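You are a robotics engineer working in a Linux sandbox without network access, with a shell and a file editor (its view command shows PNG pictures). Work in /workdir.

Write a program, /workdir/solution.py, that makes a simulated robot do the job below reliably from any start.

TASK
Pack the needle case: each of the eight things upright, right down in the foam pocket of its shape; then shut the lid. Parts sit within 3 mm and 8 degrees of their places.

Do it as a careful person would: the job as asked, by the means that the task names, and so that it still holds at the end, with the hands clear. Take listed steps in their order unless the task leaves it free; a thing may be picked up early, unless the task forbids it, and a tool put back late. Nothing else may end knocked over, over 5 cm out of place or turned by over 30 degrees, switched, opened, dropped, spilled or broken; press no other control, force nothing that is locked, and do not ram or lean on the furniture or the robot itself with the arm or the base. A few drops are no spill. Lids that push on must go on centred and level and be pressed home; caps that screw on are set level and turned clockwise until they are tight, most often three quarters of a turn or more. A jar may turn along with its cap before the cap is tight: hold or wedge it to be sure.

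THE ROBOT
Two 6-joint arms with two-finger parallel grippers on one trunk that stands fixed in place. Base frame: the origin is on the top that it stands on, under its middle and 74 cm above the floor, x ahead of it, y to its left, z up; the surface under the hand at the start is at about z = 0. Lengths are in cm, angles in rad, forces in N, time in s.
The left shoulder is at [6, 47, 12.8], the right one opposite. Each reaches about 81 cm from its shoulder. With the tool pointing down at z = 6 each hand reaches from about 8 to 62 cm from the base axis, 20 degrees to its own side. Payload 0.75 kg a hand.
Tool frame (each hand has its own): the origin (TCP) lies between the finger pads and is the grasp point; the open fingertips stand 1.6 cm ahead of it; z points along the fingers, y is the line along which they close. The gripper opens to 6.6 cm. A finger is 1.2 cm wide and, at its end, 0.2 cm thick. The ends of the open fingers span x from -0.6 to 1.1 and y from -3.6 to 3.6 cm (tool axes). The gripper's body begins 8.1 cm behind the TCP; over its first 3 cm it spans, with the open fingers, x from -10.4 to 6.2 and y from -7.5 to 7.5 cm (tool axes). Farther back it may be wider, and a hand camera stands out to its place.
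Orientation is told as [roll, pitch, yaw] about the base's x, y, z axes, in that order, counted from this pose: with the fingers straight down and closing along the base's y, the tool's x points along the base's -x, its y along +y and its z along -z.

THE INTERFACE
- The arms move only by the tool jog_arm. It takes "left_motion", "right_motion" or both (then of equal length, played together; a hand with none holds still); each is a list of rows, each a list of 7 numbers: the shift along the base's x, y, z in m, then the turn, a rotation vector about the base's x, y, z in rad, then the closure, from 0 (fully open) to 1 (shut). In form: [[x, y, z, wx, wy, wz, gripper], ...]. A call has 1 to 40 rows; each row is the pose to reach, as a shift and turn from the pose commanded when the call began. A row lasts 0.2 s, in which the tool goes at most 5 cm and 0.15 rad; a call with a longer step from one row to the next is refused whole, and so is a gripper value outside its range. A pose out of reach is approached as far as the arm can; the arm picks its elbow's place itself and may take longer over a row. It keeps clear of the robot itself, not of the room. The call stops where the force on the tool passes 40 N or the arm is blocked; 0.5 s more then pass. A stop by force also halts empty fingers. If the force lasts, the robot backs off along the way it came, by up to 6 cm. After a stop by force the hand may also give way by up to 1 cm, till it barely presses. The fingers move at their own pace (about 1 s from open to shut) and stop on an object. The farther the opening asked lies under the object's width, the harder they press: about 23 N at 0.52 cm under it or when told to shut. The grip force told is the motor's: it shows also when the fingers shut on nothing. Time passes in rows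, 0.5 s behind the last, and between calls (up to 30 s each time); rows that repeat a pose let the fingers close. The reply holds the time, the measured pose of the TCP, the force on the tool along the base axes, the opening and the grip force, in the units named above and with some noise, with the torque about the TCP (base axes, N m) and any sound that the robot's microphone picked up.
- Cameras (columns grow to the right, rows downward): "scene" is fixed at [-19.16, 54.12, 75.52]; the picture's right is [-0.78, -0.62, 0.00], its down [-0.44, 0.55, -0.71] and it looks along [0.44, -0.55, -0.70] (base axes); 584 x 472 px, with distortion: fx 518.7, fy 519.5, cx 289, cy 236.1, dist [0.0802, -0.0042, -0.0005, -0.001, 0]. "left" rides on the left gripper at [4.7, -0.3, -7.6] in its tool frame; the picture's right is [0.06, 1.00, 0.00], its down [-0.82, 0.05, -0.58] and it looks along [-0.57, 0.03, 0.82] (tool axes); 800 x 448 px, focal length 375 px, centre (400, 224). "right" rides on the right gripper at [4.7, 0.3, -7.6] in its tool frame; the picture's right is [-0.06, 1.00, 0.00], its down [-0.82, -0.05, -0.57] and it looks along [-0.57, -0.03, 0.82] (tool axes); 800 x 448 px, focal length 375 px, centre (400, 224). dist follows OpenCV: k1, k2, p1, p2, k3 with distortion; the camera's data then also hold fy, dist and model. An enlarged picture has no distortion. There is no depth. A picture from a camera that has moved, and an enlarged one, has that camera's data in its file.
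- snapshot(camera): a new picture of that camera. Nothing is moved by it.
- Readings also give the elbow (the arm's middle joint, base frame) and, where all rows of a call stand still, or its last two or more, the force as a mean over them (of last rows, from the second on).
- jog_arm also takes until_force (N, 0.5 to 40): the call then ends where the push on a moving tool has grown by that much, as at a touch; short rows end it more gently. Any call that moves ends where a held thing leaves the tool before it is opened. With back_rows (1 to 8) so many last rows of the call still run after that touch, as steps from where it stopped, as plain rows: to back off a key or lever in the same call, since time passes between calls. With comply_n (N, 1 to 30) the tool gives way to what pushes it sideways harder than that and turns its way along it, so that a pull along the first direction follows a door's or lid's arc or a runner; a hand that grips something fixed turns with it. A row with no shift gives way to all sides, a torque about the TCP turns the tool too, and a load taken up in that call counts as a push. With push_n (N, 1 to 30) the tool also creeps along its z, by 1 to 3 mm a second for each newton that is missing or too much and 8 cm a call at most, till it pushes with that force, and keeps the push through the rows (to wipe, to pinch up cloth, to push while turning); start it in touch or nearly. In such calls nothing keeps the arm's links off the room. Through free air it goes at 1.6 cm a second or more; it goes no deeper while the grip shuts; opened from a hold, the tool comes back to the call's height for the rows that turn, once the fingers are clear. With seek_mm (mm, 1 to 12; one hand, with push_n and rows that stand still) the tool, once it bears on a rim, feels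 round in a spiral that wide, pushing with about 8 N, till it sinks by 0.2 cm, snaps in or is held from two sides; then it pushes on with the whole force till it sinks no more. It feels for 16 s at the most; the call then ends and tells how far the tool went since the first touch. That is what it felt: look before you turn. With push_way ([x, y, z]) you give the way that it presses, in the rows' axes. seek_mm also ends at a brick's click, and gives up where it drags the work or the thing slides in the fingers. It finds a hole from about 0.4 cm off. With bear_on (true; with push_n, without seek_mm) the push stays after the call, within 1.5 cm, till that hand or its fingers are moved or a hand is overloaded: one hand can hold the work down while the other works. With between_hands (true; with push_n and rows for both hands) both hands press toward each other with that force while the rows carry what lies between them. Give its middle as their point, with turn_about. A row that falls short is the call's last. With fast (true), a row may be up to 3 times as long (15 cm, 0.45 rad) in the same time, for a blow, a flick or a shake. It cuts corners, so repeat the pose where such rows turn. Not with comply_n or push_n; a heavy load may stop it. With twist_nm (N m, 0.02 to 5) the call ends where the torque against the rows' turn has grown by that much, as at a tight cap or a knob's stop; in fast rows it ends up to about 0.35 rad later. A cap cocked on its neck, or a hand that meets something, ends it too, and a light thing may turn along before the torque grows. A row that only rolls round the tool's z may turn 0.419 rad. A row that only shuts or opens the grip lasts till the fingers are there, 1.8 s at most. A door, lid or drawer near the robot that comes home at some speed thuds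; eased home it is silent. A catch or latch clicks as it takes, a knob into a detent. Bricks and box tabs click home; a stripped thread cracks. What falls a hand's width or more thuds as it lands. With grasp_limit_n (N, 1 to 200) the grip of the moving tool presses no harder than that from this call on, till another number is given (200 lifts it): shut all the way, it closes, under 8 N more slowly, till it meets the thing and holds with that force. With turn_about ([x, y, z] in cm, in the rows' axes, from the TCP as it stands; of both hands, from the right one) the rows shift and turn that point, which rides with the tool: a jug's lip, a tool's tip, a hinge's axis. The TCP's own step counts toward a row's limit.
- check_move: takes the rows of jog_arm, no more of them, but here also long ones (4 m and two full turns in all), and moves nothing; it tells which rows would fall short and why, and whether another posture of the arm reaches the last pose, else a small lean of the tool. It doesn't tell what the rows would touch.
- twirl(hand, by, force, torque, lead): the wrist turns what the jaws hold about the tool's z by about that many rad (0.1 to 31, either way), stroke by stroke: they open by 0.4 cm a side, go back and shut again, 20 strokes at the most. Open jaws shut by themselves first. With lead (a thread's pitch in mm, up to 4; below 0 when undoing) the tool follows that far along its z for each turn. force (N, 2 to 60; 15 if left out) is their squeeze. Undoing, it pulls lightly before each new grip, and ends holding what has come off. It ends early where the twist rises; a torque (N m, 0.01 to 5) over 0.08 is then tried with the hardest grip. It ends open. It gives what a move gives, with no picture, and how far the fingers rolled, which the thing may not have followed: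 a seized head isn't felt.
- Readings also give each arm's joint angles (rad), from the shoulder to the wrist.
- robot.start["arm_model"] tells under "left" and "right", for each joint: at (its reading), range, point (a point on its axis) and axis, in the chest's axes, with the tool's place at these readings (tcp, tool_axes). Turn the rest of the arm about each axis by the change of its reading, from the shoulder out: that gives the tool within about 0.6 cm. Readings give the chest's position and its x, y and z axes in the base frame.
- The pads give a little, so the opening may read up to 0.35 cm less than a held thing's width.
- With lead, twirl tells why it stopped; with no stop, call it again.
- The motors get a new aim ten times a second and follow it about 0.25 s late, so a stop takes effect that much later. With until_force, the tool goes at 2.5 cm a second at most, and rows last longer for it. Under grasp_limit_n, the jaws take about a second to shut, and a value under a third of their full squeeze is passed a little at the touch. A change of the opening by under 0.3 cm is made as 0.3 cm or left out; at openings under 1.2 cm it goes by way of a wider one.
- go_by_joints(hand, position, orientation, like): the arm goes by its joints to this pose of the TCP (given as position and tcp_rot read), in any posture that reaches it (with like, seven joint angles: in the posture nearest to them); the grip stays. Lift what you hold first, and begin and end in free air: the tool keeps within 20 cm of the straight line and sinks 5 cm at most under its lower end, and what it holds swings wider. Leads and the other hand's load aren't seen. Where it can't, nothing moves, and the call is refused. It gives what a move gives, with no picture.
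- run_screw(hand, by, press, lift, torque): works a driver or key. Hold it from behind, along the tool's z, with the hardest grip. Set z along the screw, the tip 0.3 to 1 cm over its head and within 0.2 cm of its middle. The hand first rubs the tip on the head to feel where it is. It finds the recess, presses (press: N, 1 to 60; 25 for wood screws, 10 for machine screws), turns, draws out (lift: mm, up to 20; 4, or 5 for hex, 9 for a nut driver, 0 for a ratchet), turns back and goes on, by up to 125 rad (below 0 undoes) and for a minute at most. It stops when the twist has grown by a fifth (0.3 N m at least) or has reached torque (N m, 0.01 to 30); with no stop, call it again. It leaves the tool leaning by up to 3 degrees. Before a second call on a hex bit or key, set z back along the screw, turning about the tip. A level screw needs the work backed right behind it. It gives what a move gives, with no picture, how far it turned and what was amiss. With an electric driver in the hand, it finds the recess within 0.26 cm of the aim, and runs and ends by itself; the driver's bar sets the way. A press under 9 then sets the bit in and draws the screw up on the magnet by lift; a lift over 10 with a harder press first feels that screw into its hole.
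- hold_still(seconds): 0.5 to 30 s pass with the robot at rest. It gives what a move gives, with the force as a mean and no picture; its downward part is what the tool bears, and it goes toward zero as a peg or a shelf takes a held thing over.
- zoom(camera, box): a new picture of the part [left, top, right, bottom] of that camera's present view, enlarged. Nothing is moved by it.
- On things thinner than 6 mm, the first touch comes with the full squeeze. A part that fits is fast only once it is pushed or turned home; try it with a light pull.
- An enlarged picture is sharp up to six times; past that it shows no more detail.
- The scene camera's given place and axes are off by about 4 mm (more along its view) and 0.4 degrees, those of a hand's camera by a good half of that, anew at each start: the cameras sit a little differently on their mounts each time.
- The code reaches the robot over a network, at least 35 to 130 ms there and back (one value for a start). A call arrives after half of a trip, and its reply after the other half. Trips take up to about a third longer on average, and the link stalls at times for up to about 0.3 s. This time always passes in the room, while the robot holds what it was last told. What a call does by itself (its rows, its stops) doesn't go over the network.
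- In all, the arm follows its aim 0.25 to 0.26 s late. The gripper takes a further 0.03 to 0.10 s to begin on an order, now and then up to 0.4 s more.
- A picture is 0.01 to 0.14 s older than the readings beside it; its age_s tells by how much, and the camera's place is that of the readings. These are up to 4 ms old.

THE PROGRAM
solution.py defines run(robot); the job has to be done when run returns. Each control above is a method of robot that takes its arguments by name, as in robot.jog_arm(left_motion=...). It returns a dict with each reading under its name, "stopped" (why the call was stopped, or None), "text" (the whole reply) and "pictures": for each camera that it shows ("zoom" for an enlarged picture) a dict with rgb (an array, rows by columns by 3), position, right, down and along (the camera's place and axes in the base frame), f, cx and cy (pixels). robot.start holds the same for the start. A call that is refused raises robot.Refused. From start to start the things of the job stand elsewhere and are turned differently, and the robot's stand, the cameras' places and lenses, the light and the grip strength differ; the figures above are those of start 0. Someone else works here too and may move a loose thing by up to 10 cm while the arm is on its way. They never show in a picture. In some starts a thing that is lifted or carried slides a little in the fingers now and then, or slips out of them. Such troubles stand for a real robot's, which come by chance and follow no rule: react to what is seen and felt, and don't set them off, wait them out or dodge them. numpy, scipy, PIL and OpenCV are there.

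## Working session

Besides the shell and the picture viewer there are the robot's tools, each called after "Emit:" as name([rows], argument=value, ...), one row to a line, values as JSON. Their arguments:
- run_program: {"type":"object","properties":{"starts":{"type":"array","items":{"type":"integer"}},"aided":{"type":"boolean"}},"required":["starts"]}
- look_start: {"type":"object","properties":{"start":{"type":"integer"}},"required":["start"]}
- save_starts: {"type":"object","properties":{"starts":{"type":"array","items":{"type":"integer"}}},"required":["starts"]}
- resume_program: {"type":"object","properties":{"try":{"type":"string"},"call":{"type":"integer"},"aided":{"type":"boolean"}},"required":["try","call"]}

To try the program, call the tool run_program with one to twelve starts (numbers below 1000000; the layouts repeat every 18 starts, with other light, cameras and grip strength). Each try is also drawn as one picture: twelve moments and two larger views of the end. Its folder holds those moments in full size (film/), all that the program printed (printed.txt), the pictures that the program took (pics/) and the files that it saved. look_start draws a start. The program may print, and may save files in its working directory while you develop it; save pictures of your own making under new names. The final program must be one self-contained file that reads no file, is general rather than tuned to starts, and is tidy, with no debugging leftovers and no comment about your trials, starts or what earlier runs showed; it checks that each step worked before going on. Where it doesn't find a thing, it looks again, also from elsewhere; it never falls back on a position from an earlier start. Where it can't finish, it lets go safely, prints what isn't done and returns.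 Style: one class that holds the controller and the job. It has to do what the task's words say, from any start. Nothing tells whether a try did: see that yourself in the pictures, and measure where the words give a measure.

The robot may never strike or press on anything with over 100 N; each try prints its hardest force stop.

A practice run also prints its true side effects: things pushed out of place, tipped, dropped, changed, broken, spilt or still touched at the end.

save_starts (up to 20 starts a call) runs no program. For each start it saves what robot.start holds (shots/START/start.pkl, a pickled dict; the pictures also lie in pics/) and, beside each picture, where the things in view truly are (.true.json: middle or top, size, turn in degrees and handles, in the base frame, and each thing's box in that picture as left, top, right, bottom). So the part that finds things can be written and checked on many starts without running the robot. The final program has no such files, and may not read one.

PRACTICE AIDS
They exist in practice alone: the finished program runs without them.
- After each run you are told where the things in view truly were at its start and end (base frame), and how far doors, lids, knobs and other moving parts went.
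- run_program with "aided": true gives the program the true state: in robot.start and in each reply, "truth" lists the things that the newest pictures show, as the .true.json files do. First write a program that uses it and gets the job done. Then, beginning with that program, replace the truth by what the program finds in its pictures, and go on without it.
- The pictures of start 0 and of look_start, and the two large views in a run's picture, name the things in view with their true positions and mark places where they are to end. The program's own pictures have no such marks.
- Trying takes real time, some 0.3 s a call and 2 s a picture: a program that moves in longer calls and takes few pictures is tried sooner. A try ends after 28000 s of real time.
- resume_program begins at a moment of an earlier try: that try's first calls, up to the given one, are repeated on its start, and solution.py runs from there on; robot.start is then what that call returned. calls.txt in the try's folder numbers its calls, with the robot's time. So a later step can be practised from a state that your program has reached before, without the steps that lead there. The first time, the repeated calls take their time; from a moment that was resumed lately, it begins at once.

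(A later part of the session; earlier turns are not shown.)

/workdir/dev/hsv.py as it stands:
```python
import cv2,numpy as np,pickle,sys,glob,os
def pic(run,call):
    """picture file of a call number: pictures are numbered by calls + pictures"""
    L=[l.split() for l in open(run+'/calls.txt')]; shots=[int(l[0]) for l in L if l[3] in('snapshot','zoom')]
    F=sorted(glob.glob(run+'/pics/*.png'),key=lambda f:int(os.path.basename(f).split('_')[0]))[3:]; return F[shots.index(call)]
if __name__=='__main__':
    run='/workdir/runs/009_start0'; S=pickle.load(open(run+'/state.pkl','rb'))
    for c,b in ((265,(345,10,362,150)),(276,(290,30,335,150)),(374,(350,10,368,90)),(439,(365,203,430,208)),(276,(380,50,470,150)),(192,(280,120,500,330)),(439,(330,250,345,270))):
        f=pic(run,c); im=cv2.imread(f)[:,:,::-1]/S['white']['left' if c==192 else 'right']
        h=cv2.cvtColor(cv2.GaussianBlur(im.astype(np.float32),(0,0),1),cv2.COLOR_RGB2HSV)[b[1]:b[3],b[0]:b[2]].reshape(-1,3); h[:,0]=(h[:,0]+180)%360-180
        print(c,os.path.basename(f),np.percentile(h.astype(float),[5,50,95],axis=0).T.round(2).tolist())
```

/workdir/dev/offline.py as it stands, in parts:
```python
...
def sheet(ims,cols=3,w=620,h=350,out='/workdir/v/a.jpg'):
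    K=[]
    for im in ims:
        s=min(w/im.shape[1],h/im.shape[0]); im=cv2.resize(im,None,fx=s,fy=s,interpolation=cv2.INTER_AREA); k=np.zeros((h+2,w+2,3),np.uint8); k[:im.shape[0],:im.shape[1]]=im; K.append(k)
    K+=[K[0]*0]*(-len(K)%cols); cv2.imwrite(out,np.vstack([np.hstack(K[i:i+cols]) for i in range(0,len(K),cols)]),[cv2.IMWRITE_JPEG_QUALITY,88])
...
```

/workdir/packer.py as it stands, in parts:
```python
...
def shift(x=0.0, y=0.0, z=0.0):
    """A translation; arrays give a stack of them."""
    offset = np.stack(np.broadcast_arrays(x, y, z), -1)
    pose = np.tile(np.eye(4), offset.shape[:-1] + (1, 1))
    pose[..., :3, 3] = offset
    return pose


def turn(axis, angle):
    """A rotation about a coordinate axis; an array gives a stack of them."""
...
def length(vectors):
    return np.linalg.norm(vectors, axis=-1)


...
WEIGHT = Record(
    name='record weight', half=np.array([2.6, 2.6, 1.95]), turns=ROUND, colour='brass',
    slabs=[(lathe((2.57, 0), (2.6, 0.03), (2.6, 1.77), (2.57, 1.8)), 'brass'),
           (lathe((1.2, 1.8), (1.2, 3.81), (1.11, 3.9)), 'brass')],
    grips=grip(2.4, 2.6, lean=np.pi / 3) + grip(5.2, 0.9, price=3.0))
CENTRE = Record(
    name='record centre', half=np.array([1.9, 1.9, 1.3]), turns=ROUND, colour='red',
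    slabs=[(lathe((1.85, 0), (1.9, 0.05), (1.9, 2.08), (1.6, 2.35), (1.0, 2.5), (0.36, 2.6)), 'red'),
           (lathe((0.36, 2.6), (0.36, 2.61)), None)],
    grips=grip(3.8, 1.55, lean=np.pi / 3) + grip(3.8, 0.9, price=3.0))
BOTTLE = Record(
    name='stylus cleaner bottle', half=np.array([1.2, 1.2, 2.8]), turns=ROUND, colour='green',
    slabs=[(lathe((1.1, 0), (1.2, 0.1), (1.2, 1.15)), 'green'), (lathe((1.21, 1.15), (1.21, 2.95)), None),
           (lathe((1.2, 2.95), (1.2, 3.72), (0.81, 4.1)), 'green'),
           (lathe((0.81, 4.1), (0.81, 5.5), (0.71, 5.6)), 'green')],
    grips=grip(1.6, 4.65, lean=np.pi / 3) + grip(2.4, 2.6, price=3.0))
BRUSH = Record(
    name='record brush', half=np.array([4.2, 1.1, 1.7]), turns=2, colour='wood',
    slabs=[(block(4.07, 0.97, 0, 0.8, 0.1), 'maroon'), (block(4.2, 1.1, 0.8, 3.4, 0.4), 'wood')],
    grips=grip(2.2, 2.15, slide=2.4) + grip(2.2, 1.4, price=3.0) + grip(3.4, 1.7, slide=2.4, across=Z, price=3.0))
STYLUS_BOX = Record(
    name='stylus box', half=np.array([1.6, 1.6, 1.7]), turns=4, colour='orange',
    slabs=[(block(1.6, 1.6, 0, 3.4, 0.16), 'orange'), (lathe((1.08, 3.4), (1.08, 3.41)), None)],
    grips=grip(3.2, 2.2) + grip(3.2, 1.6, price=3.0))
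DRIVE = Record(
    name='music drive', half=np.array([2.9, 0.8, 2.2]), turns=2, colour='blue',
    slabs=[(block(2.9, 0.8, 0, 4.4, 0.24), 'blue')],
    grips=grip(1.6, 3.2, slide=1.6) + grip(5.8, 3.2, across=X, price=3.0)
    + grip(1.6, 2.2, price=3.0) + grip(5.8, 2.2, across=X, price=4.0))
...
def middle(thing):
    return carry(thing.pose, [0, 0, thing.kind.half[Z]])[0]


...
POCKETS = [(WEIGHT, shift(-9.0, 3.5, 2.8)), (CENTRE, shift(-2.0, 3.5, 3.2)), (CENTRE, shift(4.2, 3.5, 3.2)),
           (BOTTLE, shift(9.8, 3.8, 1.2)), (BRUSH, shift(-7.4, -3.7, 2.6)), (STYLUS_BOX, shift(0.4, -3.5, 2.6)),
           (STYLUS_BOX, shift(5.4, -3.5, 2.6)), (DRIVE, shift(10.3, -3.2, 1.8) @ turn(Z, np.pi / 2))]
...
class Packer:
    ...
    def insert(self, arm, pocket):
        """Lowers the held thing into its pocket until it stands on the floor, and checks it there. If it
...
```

View /workdir/v/a.jpg

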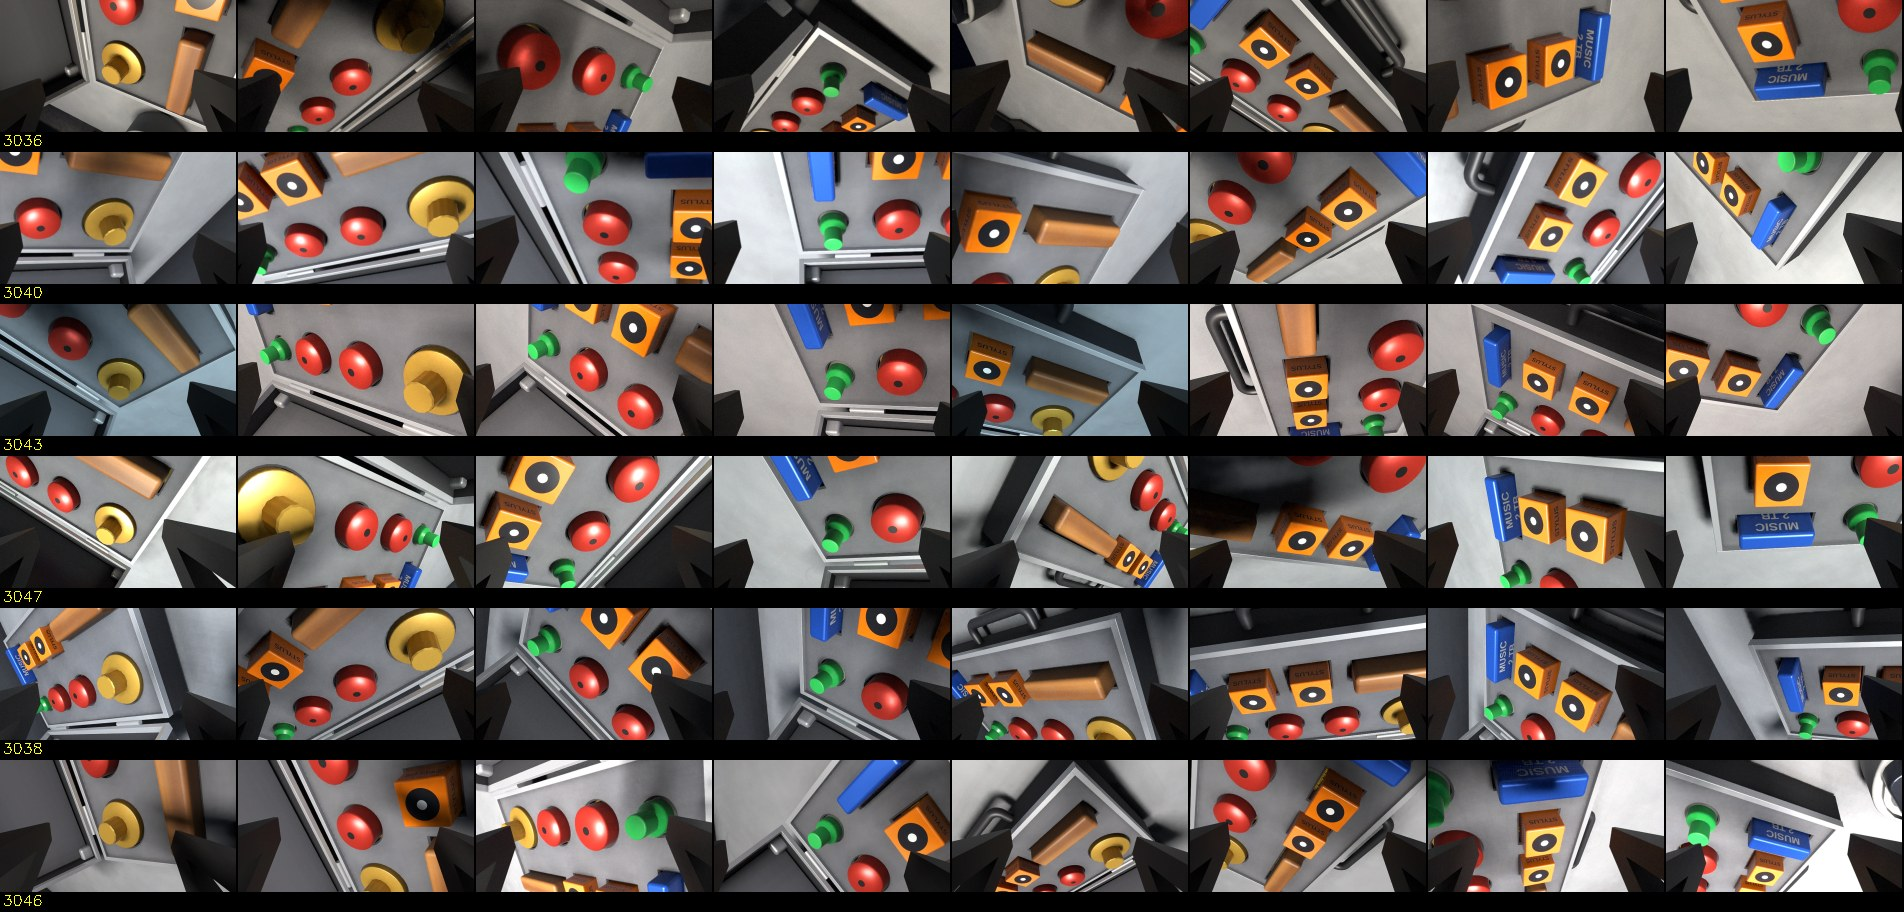

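View /workdir/runs/055_start3038/film.png

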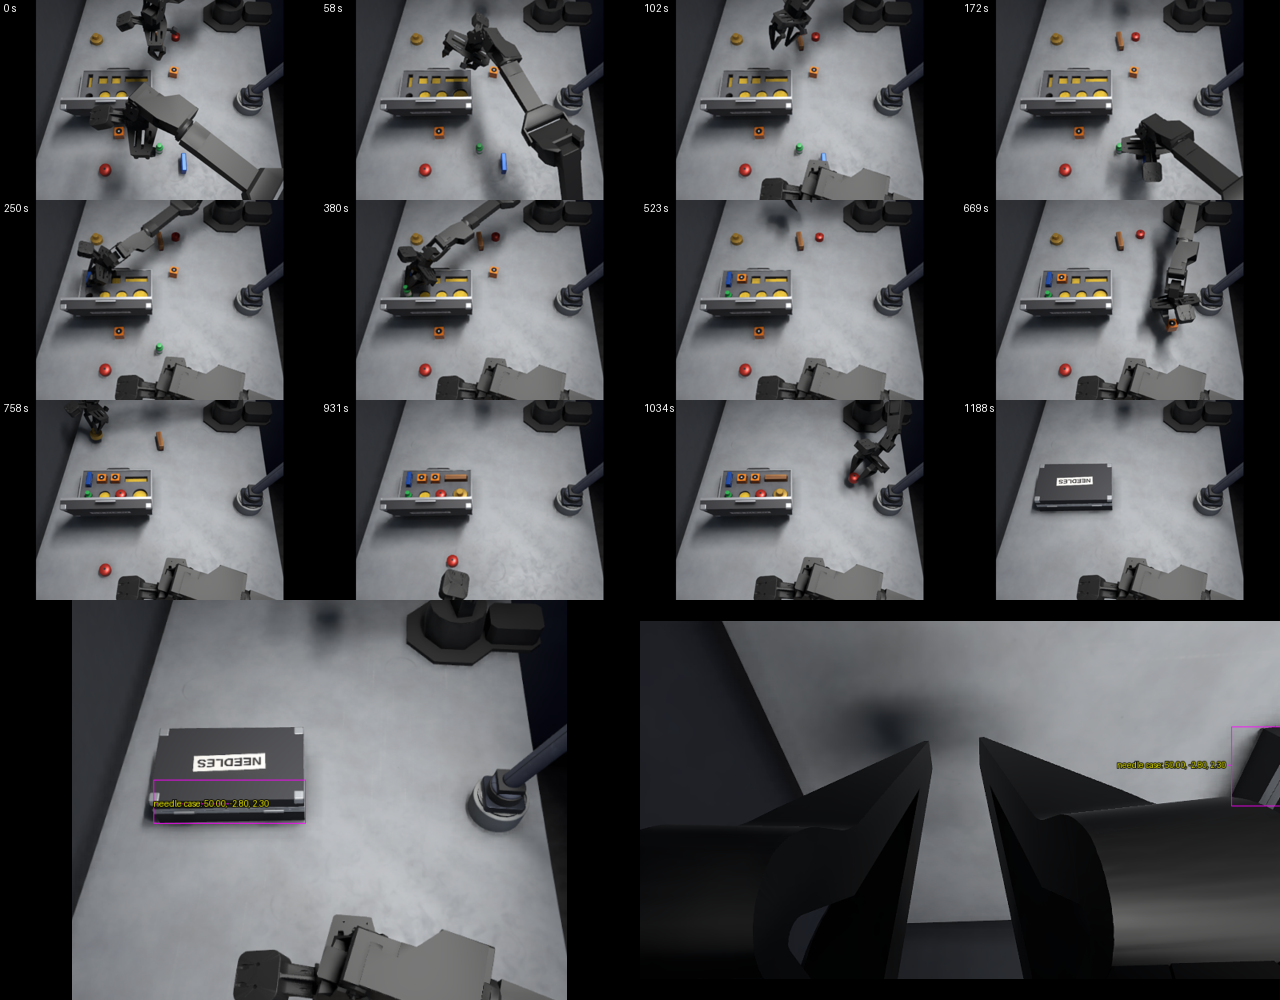

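```bash
cd /workdir && cat > dev/measure.py <<'E'
import sys; sys.path.insert(0,'/workdir')
from packer import *
K=dict(w=WEIGHT,c=CENTRE,o=BOTTLE,r=BRUSH,b=STYLUS_BOX,d=DRIVE)
T="""3024 28.6 2.3 8|c 26.0 6.8 4.5|c 32.2 7.8 4.5|o 37.7 8.8 4.0|r 21.6 -0.9 4.3 -172|b 29.4 0.2 4.3 98|b 34.3 1.1 4.3 -82|d 39.1 1.9 4.0 -172
3025 33.1 -2.3 -89|w 37.8 6.8 4.8|c 38.0 -0.2 4.5|c 38.2 -6.3 4.5|o 38.7 -11.9 4.0|r 30.7 5.1 4.3 91|b 31.2 -7.8 4.3 2|b 31.0 -2.7 4.3 2|d 31.6 -12.6 4.0 91
3026 32.9 -1.3 132|w 35.4 -11.3 4.8|c 26.5 -1.6 4.5|c 30.6 -6.0 4.5|o 22.5 2.4 4.0|r 39.7 -5.3 4.3 -48|b 30.9 4.1 4.3 -138|b 34.3 0.4 4.3 -138|d 27.4 7.5 4.0 -48
3027 36.2 4.5 119|c 29.8 5.7 4.5|c 32.8 0.4 4.5|o 26.8 10.5 4.0|r 41.7 -0.9 4.3 119|b 37.8 5.8 4.3 29|b 35.4 10.3 4.3 118|d 32.8 14.3 4.0 119
3028 22.9 -1.2 -158|c 20.9 -7.3 4.5|o 15.9 -9.9 4.0|b 17.2 -1.3 4.3 -68|d 12.7 -3.6 4.0 22
3029 43.3 -4.7 61|w 34.7 -10.1 4.8|c 38.1 -4.1 4.5|c 41.0 1.3 4.5|o 43.5 6.4 4.0|r 41.9 -12.2 4.3 61|b 45.5 -5.3 4.3 -29|b 47.8 -0.9 4.3 -29|d 49.8 3.5 4.0 61
3030 29.1 0.6 -159|w 39.3 -0.6 4.8|c 32.8 -3.4 4.5|c 27.0 -5.4 4.5|o 21.8 -7.9 4.0|r 35.2 5.5 4.3 21|b 23.4 0.5 4.3 111|b 28.0 2.5 4.3 -159|d 18.8 -1.6 4.0 -159
3031 37.2 3.3 -164|w 47.2 1.1 4.8|c 40.5 -0.9 4.5|c 34.5 -2.5 4.5|o 29.2 -4.4 4.0|b 36.3 5.2 4.3 15|b 31.4 3.9 4.3 106|d 26.8 2.3 4.0 -164
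3032 51.8 -5.8 154|w 57.7 -14.2 4.8|c 45.9 -8.3 4.5|c 51.3 -11.1 4.5|o 40.7 -6.2 4.0|r 59.4 -6.9 4.3 -26|b 52.3 -3.8 4.3 -117|b 47.8 -1.6 4.3 -117|d 43.4 0.3 4.0 -26
3033 39.2 -7.3 74|c 35.6 -2.0 4.5|c 34.0 -7.8 4.5|o 36.8 3.6 4.0|r 39.3 -15.1 4.3 -106|b 41.2 -7.5 4.3 -16|b 42.7 -2.6 4.3 -106|d 43.6 2.2 4.0 74
3034 43.8 4.8 107|c 37.9 7.4 4.5|o 36.1 12.6 4.0|r 48.2 -1.7 4.3 106|b 45.8 5.7 4.3 107|b 44.3 10.5 4.3 -73|d 42.5 15.1 4.0 107
3035 34.3 -8.9 -97|c 38.6 -13.7 4.5|c 39.4 -7.5 4.5|o 38.3 -19.3 4.0|r 32.9 -1.4 4.3 -97|b 31.5 -14.0 4.3 -7|b 32.1 -9.0 4.3 -98|d 31.3 -18.8 4.0 83
3036 24.3 0.2 1|c 28.4 5.2 4.5|o 33.9 5.7 4.0|b 24.8 -1.9 4.3 1|b 29.8 -1.7 4.3 -179|d 34.7 -1.4 4.0 -179
3037 26.2 -3.0 -166|w 36.1 -5.6 4.8|c 29.4 -7.3 4.5|c 23.4 -8.7 4.5|o 18.0 -10.5 4.0|r 32.9 1.0 4.3 -166|b 25.4 -1.1 4.3 104|b 20.5 -2.3 4.3 -77|d 15.8 -3.9 4.0 -166
3038 50.0 -2.8 5|w 40.5 1.3 4.8|c 53.8 2.6 4.5|c 47.6 2.0 4.5|o 59.3 3.3 4.0|r 42.9 -5.6 4.3 5|b 50.6 -4.7 4.3 5|b 55.6 -4.2 4.3 6|d 60.4 -3.5 4.0 5
3039 36.9 -6.8 16|w 26.9 -4.4 4.8|c 33.6 -2.6 4.5|c 39.7 -0.9 4.5|o 45.0 0.9 4.0|r 30.4 -10.9 4.3 16|b 38.0 -8.7 4.3 106|b 42.8 -7.2 4.3 -164|d 47.3 -5.6 4.0 16
3040 39.1 5.0 -167|c 42.0 0.7 4.5|c 36.1 -0.6 4.5|o 30.6 -2.3 4.0|r 45.8 8.8 4.3 -167|b 38.2 6.9 4.3 103|b 33.4 6.0 4.3 103|d 28.7 4.5 4.0 13
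3041 47.1 -2.3 -25|w 40.9 6.0 4.8|c 47.4 2.9 4.5|c 53.0 0.4 4.5|o 58.1 -1.7 4.0|r 39.4 -1.3 4.3 -25|b 46.6 -4.4 4.3 65|b 51.2 -6.6 4.3 155|d 55.8 -8.2 4.0 155
3042 28.6 2.3 8|w 19.1 6.0 4.8|c 26.0 6.8 4.5|c 32.1 7.7 4.5|o 37.6 8.7 4.0|r 21.6 -0.9 4.3 -172|b 29.4 0.2 4.3 98|b 34.3 1.1 4.3 -172|d 39.0 1.9 4.0 -172
3043 33.1 -2.3 -89|c 38.0 -0.2 4.5|c 38.2 -6.3 4.5|o 38.6 -11.9 4.0|r 30.6 5.0 4.3 91|b 31.2 -7.6 4.3 2|b 31.0 -2.7 4.3 1|d 31.7 -12.5 4.0 91
3044 32.9 -1.3 132|w 35.4 -11.3 4.8|c 26.4 -1.5 4.5|c 30.6 -6.0 4.5|o 22.5 2.4 4.0|r 39.5 -5.3 4.3 -48|b 30.9 4.0 4.3 -138|b 34.2 0.5 4.3 -138|d 27.5 7.5 4.0 -48
3045 36.2 4.5 119|w 36.3 -5.7 4.8|c 29.9 5.7 4.5|c 32.8 0.5 4.5|o 26.9 10.5 4.0|r 41.8 -0.8 4.3 119|b 37.9 5.8 4.3 29|b 35.4 10.3 4.3 119|d 32.7 14.4 4.0 119
3046 22.9 -1.2 -158|w 33.2 -2.5 4.8|c 26.7 -5.1 4.5|c 21.0 -7.3 4.5|o 15.9 -9.8 4.0|r 28.8 3.7 4.3 22|b 21.7 0.4 4.3 -158|b 17.2 -1.3 4.3 -68|d 12.8 -3.6 4.0 23
3047 43.3 -4.7 61|c 38.1 -4.0 4.5|c 41.1 1.4 4.5|o 43.4 6.4 4.0|b 47.7 -1.0 4.3 -29|d 49.9 3.5 4.0 61"""
n=0
for l in T.split('\n'):
    p=l.split('|'); s,x,y,yaw=map(float,p[0].split()); C=shift(x,y)@turn(Z,np.radians(yaw))@shift(0,1.4); E=[];A=[]
    for t in p[1:]:
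        t=t.split(); k=K[t[0]]; v=np.array(t[1:],float); n+=1
        E.append(min(length(middle(Record(kind=k,pose=C@seat))-v[:3]) for kk,seat in POCKETS if kk is k))
        if len(v)>3: m=360/k.turns; A.append(abs((v[3]-yaw+m/2)%m-m/2))
    print(int(s),len(E),'max %.1f mm, %.0f deg'%(10*max(E),max(A)),end=' ; ')
print('\n',n,'of',24*8)
E
python3 dev/measure.py; cat dev/zooms.py; for r in 054_start3029 055_start3038; do echo $r; awk '{printf "%s%s ", ($4=="jog_arm"?"":$1), ($4=="jog_arm"?".":substr($4,1,1))}' runs/$r/calls.txt | tr -d ' ' | cut -c1-1300; echo; done
```

```text
3024 7 max 1.4 mm, 0 deg ; 3025 8 max 2.5 mm, 1 deg ; 3026 8 max 1.5 mm, 0 deg ; 3027 7 max 1.3 mm, 1 deg ; 3028 4 max 2.5 mm, 0 deg ; 3029 8 max 2.0 mm, 0 deg ; 3030 8 max 1.9 mm, 0 deg ; 3031 7 max 1.1 mm, 1 deg ; 3032 8 max 1.5 mm, 1 deg ; 3033 7 max 1.9 mm, 0 deg ; 3034 6 max 1.5 mm, 1 deg ; 3035 7 max 1.3 mm, 1 deg ; 3036 5 max 1.7 mm, 0 deg ; 3037 8 max 1.6 mm, 1 deg ; 3038 8 max 2.2 mm, 1 deg ; 3039 8 max 1.8 mm, 0 deg ; 3040 7 max 1.7 mm, 0 deg ; 3041 8 max 1.5 mm, 0 deg ; 3042 8 max 1.5 mm, 0 deg ; 3043 7 max 2.6 mm, 1 deg ; 3044 8 max 1.7 mm, 0 deg ; 3045 8 max 1.5 mm, 0 deg ; 3046 8 max 2.4 mm, 1 deg ; 3047 5 max 1.0 mm, 0 deg ; 
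 173 of 192
import sys,glob,os,cv2,numpy as np
sys.path.insert(0,'/workdir/dev')
from hsv import pic
run='/workdir/runs/'+sys.argv[1]; a,b=int(sys.argv[2]),int(sys.argv[3])
L=[l.split() for l in open(run+'/calls.txt')]; ims=[]
for l in L:
    if l[3]=='zoom' and a<=int(l[0])<=b:
        im=np.clip(cv2.imread(pic(run,int(l[0])))*1.3,0,255).astype(np.uint8); s=min(376/im.shape[1],212/im.shape[0]); im=cv2.resize(im,None,fx=s,fy=s,interpolation=cv2.INTER_AREA)
        c=np.zeros((214,378,3),np.uint8); c[:im.shape[0],:im.shape[1]]=im; cv2.putText(c,l[0],(2,205),0,.6,(0,255,255),2); ims.append(c)
ims+=[ims[0]*0]*(-len(ims)%5)
cv2.imwrite('/workdir/v/a.jpg',np.vstack([np.hstack(ims[i:i+5]) for i in range(0,len(ims),5)]),[cv2.IMWRITE_JPEG_QUALITY,88])
054_start3029
...4s.6s..9s.11s...15s.17s.19s...23s..26s.28s..31s..34s..37s.39s40s41s.43s....48s.50c.52s53c.55c.57c.59c.61c.63c.65c..68z69c.71s72c.74s75z..........86s87z...91s......98z.100s.102s103z...........115s116z...120s.........130s131z..134s135z.137s138z..141s.143s144z..147s148z..151s152z..155s.......163z.165s....170s171z..........182s183z....188s....193z.195s....200s201z............214s........223z.225s....230s231z...........243s244z...248s......255z.257s..260s261z..........272s273z....278c.280s281c.283c.285c.287c.289c..292z293c.295s296c.298s299z...........311s........320z.322s.....328s329z..........340s341z...345s.....351z.353s.355s356z.........366s367z..370s371z...375s...........387z.389s..392s393z........402s403z...407s408z.410s411z....416s417z.419s420z...424s425z..428s429z.431s432z..435s436z.........446s.......

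055_start3038
.....6s..9s..12s.14s..17s..20s..23s....28s..31s..34s..37s.39s.41s..44s45s46s..49s....54z.56s..59s60z.........70s......77z.79s..82s83z..........94s95z..98s99z....104s............117s118z.120s121z...125s126z.....132s....137z.139s...143s144z...........156s157z.159s160z.162s163z..........174s175z....180s....185z.187s..190s191z..........202s203z...207s.......215z.....221s.223s224z.226s227z..230s231z..234s......241z.....247s..250s251z...255s256z257c.259s260z.262c..265s....270z.272s....277s278z..........289s...293z.295s..298s299z..........310s311z...315s...319z.321s.323s324z........333s334z....339s......346z.348s..351s352z..........363s364z.366s367z...........379s380z...384s....389s.391s392z.394s395z..398s399z..402s.....408z.410s..413s414z.........424s425z..428s429z...433s...437s.439s440z..443s444z..447s448z...452s.....458z.460s...464s465z............478s....483z.485s..488s489z..........500s501z......508s509z....514s515z.517s518z.520s521z.523s524z.526s527z.529s530z.532s533z......540s.............
```

View /workdir/runs/054_start3029/film.png

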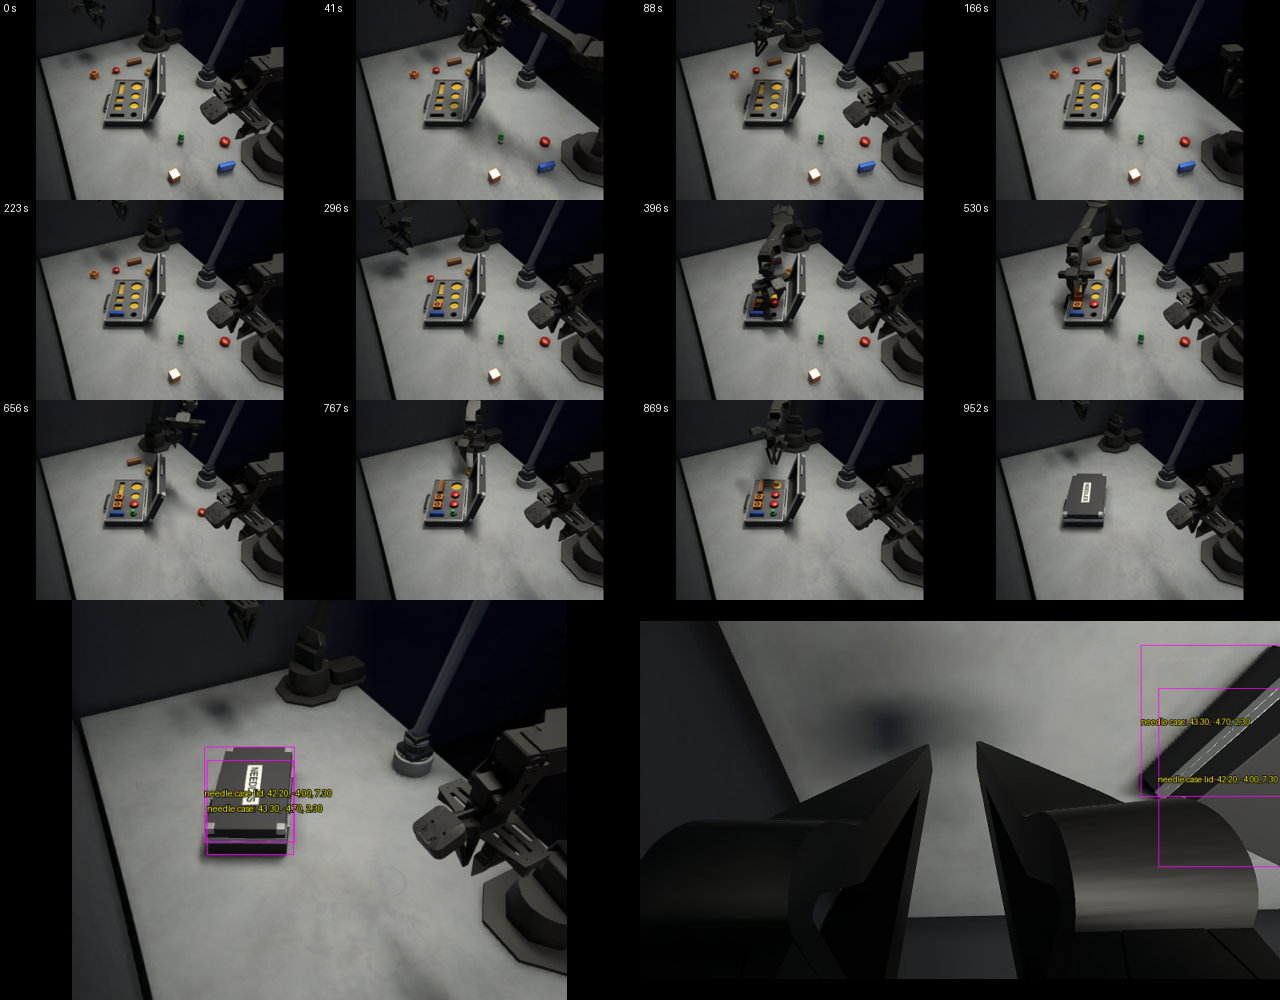

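```bash
cd /workdir && cat > dev/around.py <<'E'
import sys; sys.path.insert(0,'/workdir/dev')
from offline import sheet
from hsv import pic
import cv2, numpy as np
ims=[]
for a in sys.argv[1:]:
    run,calls=a.split(':')
    for c in calls.split(','):
        f=pic('/workdir/runs/'+run,int(c)); im=np.clip(cv2.imread(f)*1.3,0,255).astype(np.uint8); cv2.putText(im,f'{run[-4:]} {c} {f.split("_")[-1][:-4]}',(4,28),0,1,(0,255,255),2); ims.append(im)
sheet(ims,5,376,230)
E
python3 dev/around.py 054_start3029:91,102,120,134,137,141,143,144,147,151 055_start3038:82,94,98,104,117,120,125,132,139,143
cat > solution.py <<'E'
def run(robot):
    print(robot.start['stopped']); print(robot.start['text'])
E
```

```text
(no output)
```

View /workdir/v/a.jpg

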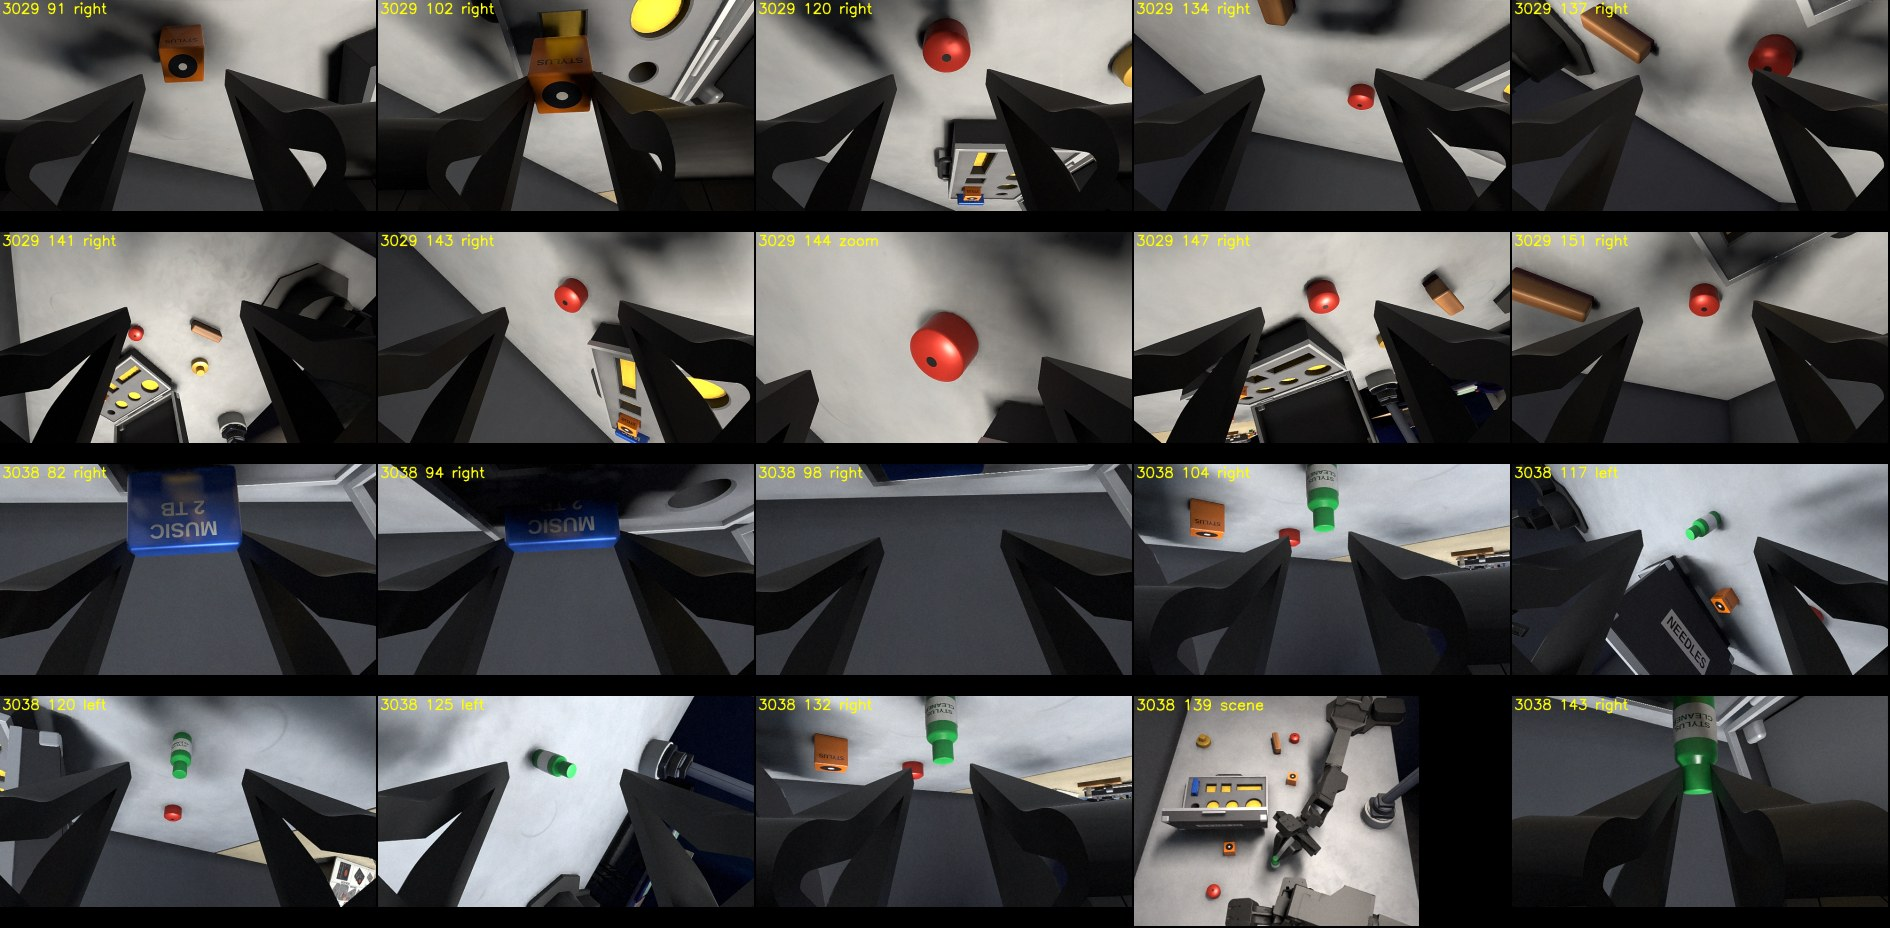

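Emit:
resume_program(try="055_start3038", call=549)

```text
start 3038: the program ran to its end; ended at 1175 s after 0 calls; force stops 1, the hardest at 40 N; side effects: needles does not stay where it was left; picture: runs/056_start3038/film.png
truly, at the start (base frame, cm): needle case middle [49.9, -2.8, 2.3], turned 5.0 degrees; record weight middle [62.9, -27.4, 2.0], turned -80.0 degrees; record centre middle [49.0, 29.1, 1.3], turned 38.0 degrees; record centre middle [28.6, -31.6, 1.3], turned 20.0 degrees; stylus cleaner bottle middle [31.9, 21.0, 2.8], turned -40.0 degrees; record brush middle [35.2, -28.0, 1.7], turned -77.0 degrees; stylus box middle [46.3, 16.1, 1.7], turned -173.0 degrees; stylus box middle [28.4, -11.9, 1.7], turned -10.0 degrees; music drive middle [23.6, 25.4, 2.2], turned -175.0 degrees; needle case lid middle [48.5, 12.3, 11.6], turned to 110.0 degrees (shut 0.0, open 110.0)
truly, at the end (base frame, cm): needle case middle [50.0, -2.8, 2.3], turned 5.0 degrees; record centre middle [53.8, 2.6, 4.5], turned 26.0 degrees; stylus box middle [50.6, -4.7, 4.3], turned 5.0 degrees; needle case lid middle [49.9, -1.5, 7.3], turned to -0.0 degrees (shut 0.0, open 110.0)
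truly, parts that move: needle case lid turns from 0 (shut) to 110 (open) degrees: 110 at the start, -0 to 110 on the way, -0 at the end
stopped in row 4 (right hand): the force on the tool passed its limit at 40 N (the readings are from after the stop); the commanded pose is now the measured one
time: 1175.2
left_position: [27.17, 41.86, 23.81]
left_tcp_rot: [0.0, -0.002, -0.039]
left_ft_force: [1.3, -0.6, 0.1]
left_ft_torque: [-0.03, -0.06, 0.01]
left_finger_gap: 0.0
left_grasp_force: 18.2
left_joint angles: [0.239, -0.468, 0.0, 1.988, 0.0, 1.621, 0.199]
left_elbow: [-2.01, 48.91, 42.32]
right_position: [50.44, -8.37, 9.8]
right_tcp_rot: [0.208, 0.063, -1.461]
right_ft_force: [5.9, 5.3, 2.5]
right_ft_torque: [0.01, -0.16, 0.06]
right_finger_gap: 0.0
right_grasp_force: 0.0
right_joint angles: [0.74, 0.752, 0.0, 0.866, -0.075, 1.319, 2.218]
right_elbow: [24.31, -30.29, 30.7]
right joints allow a turn about the tool's z of: [0.698, -5.236]
chest position: [0.0, -0.01, 12.8]
chest axes: [[1.0, 0.0, 0.0], [0.0, 1.0, 0.0], [0.0, 0.0, 1.0]]
heard: click
stops so far: 1, the hardest at 40 N
stopped in row 4 (right hand): the force on the tool passed its limit at 40 N (the readings are from after the stop); the commanded pose is now the measured one
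```

```bash
cd /workdir && cp dev/cand3.py solution.py && md5sum solution.py runs/055_start3047/solution.py
```

```text
e5be30656e01ce20764d3be505086811  solution.py
e5be30656e01ce20764d3be505086811  runs/055_start3047/solution.py
```

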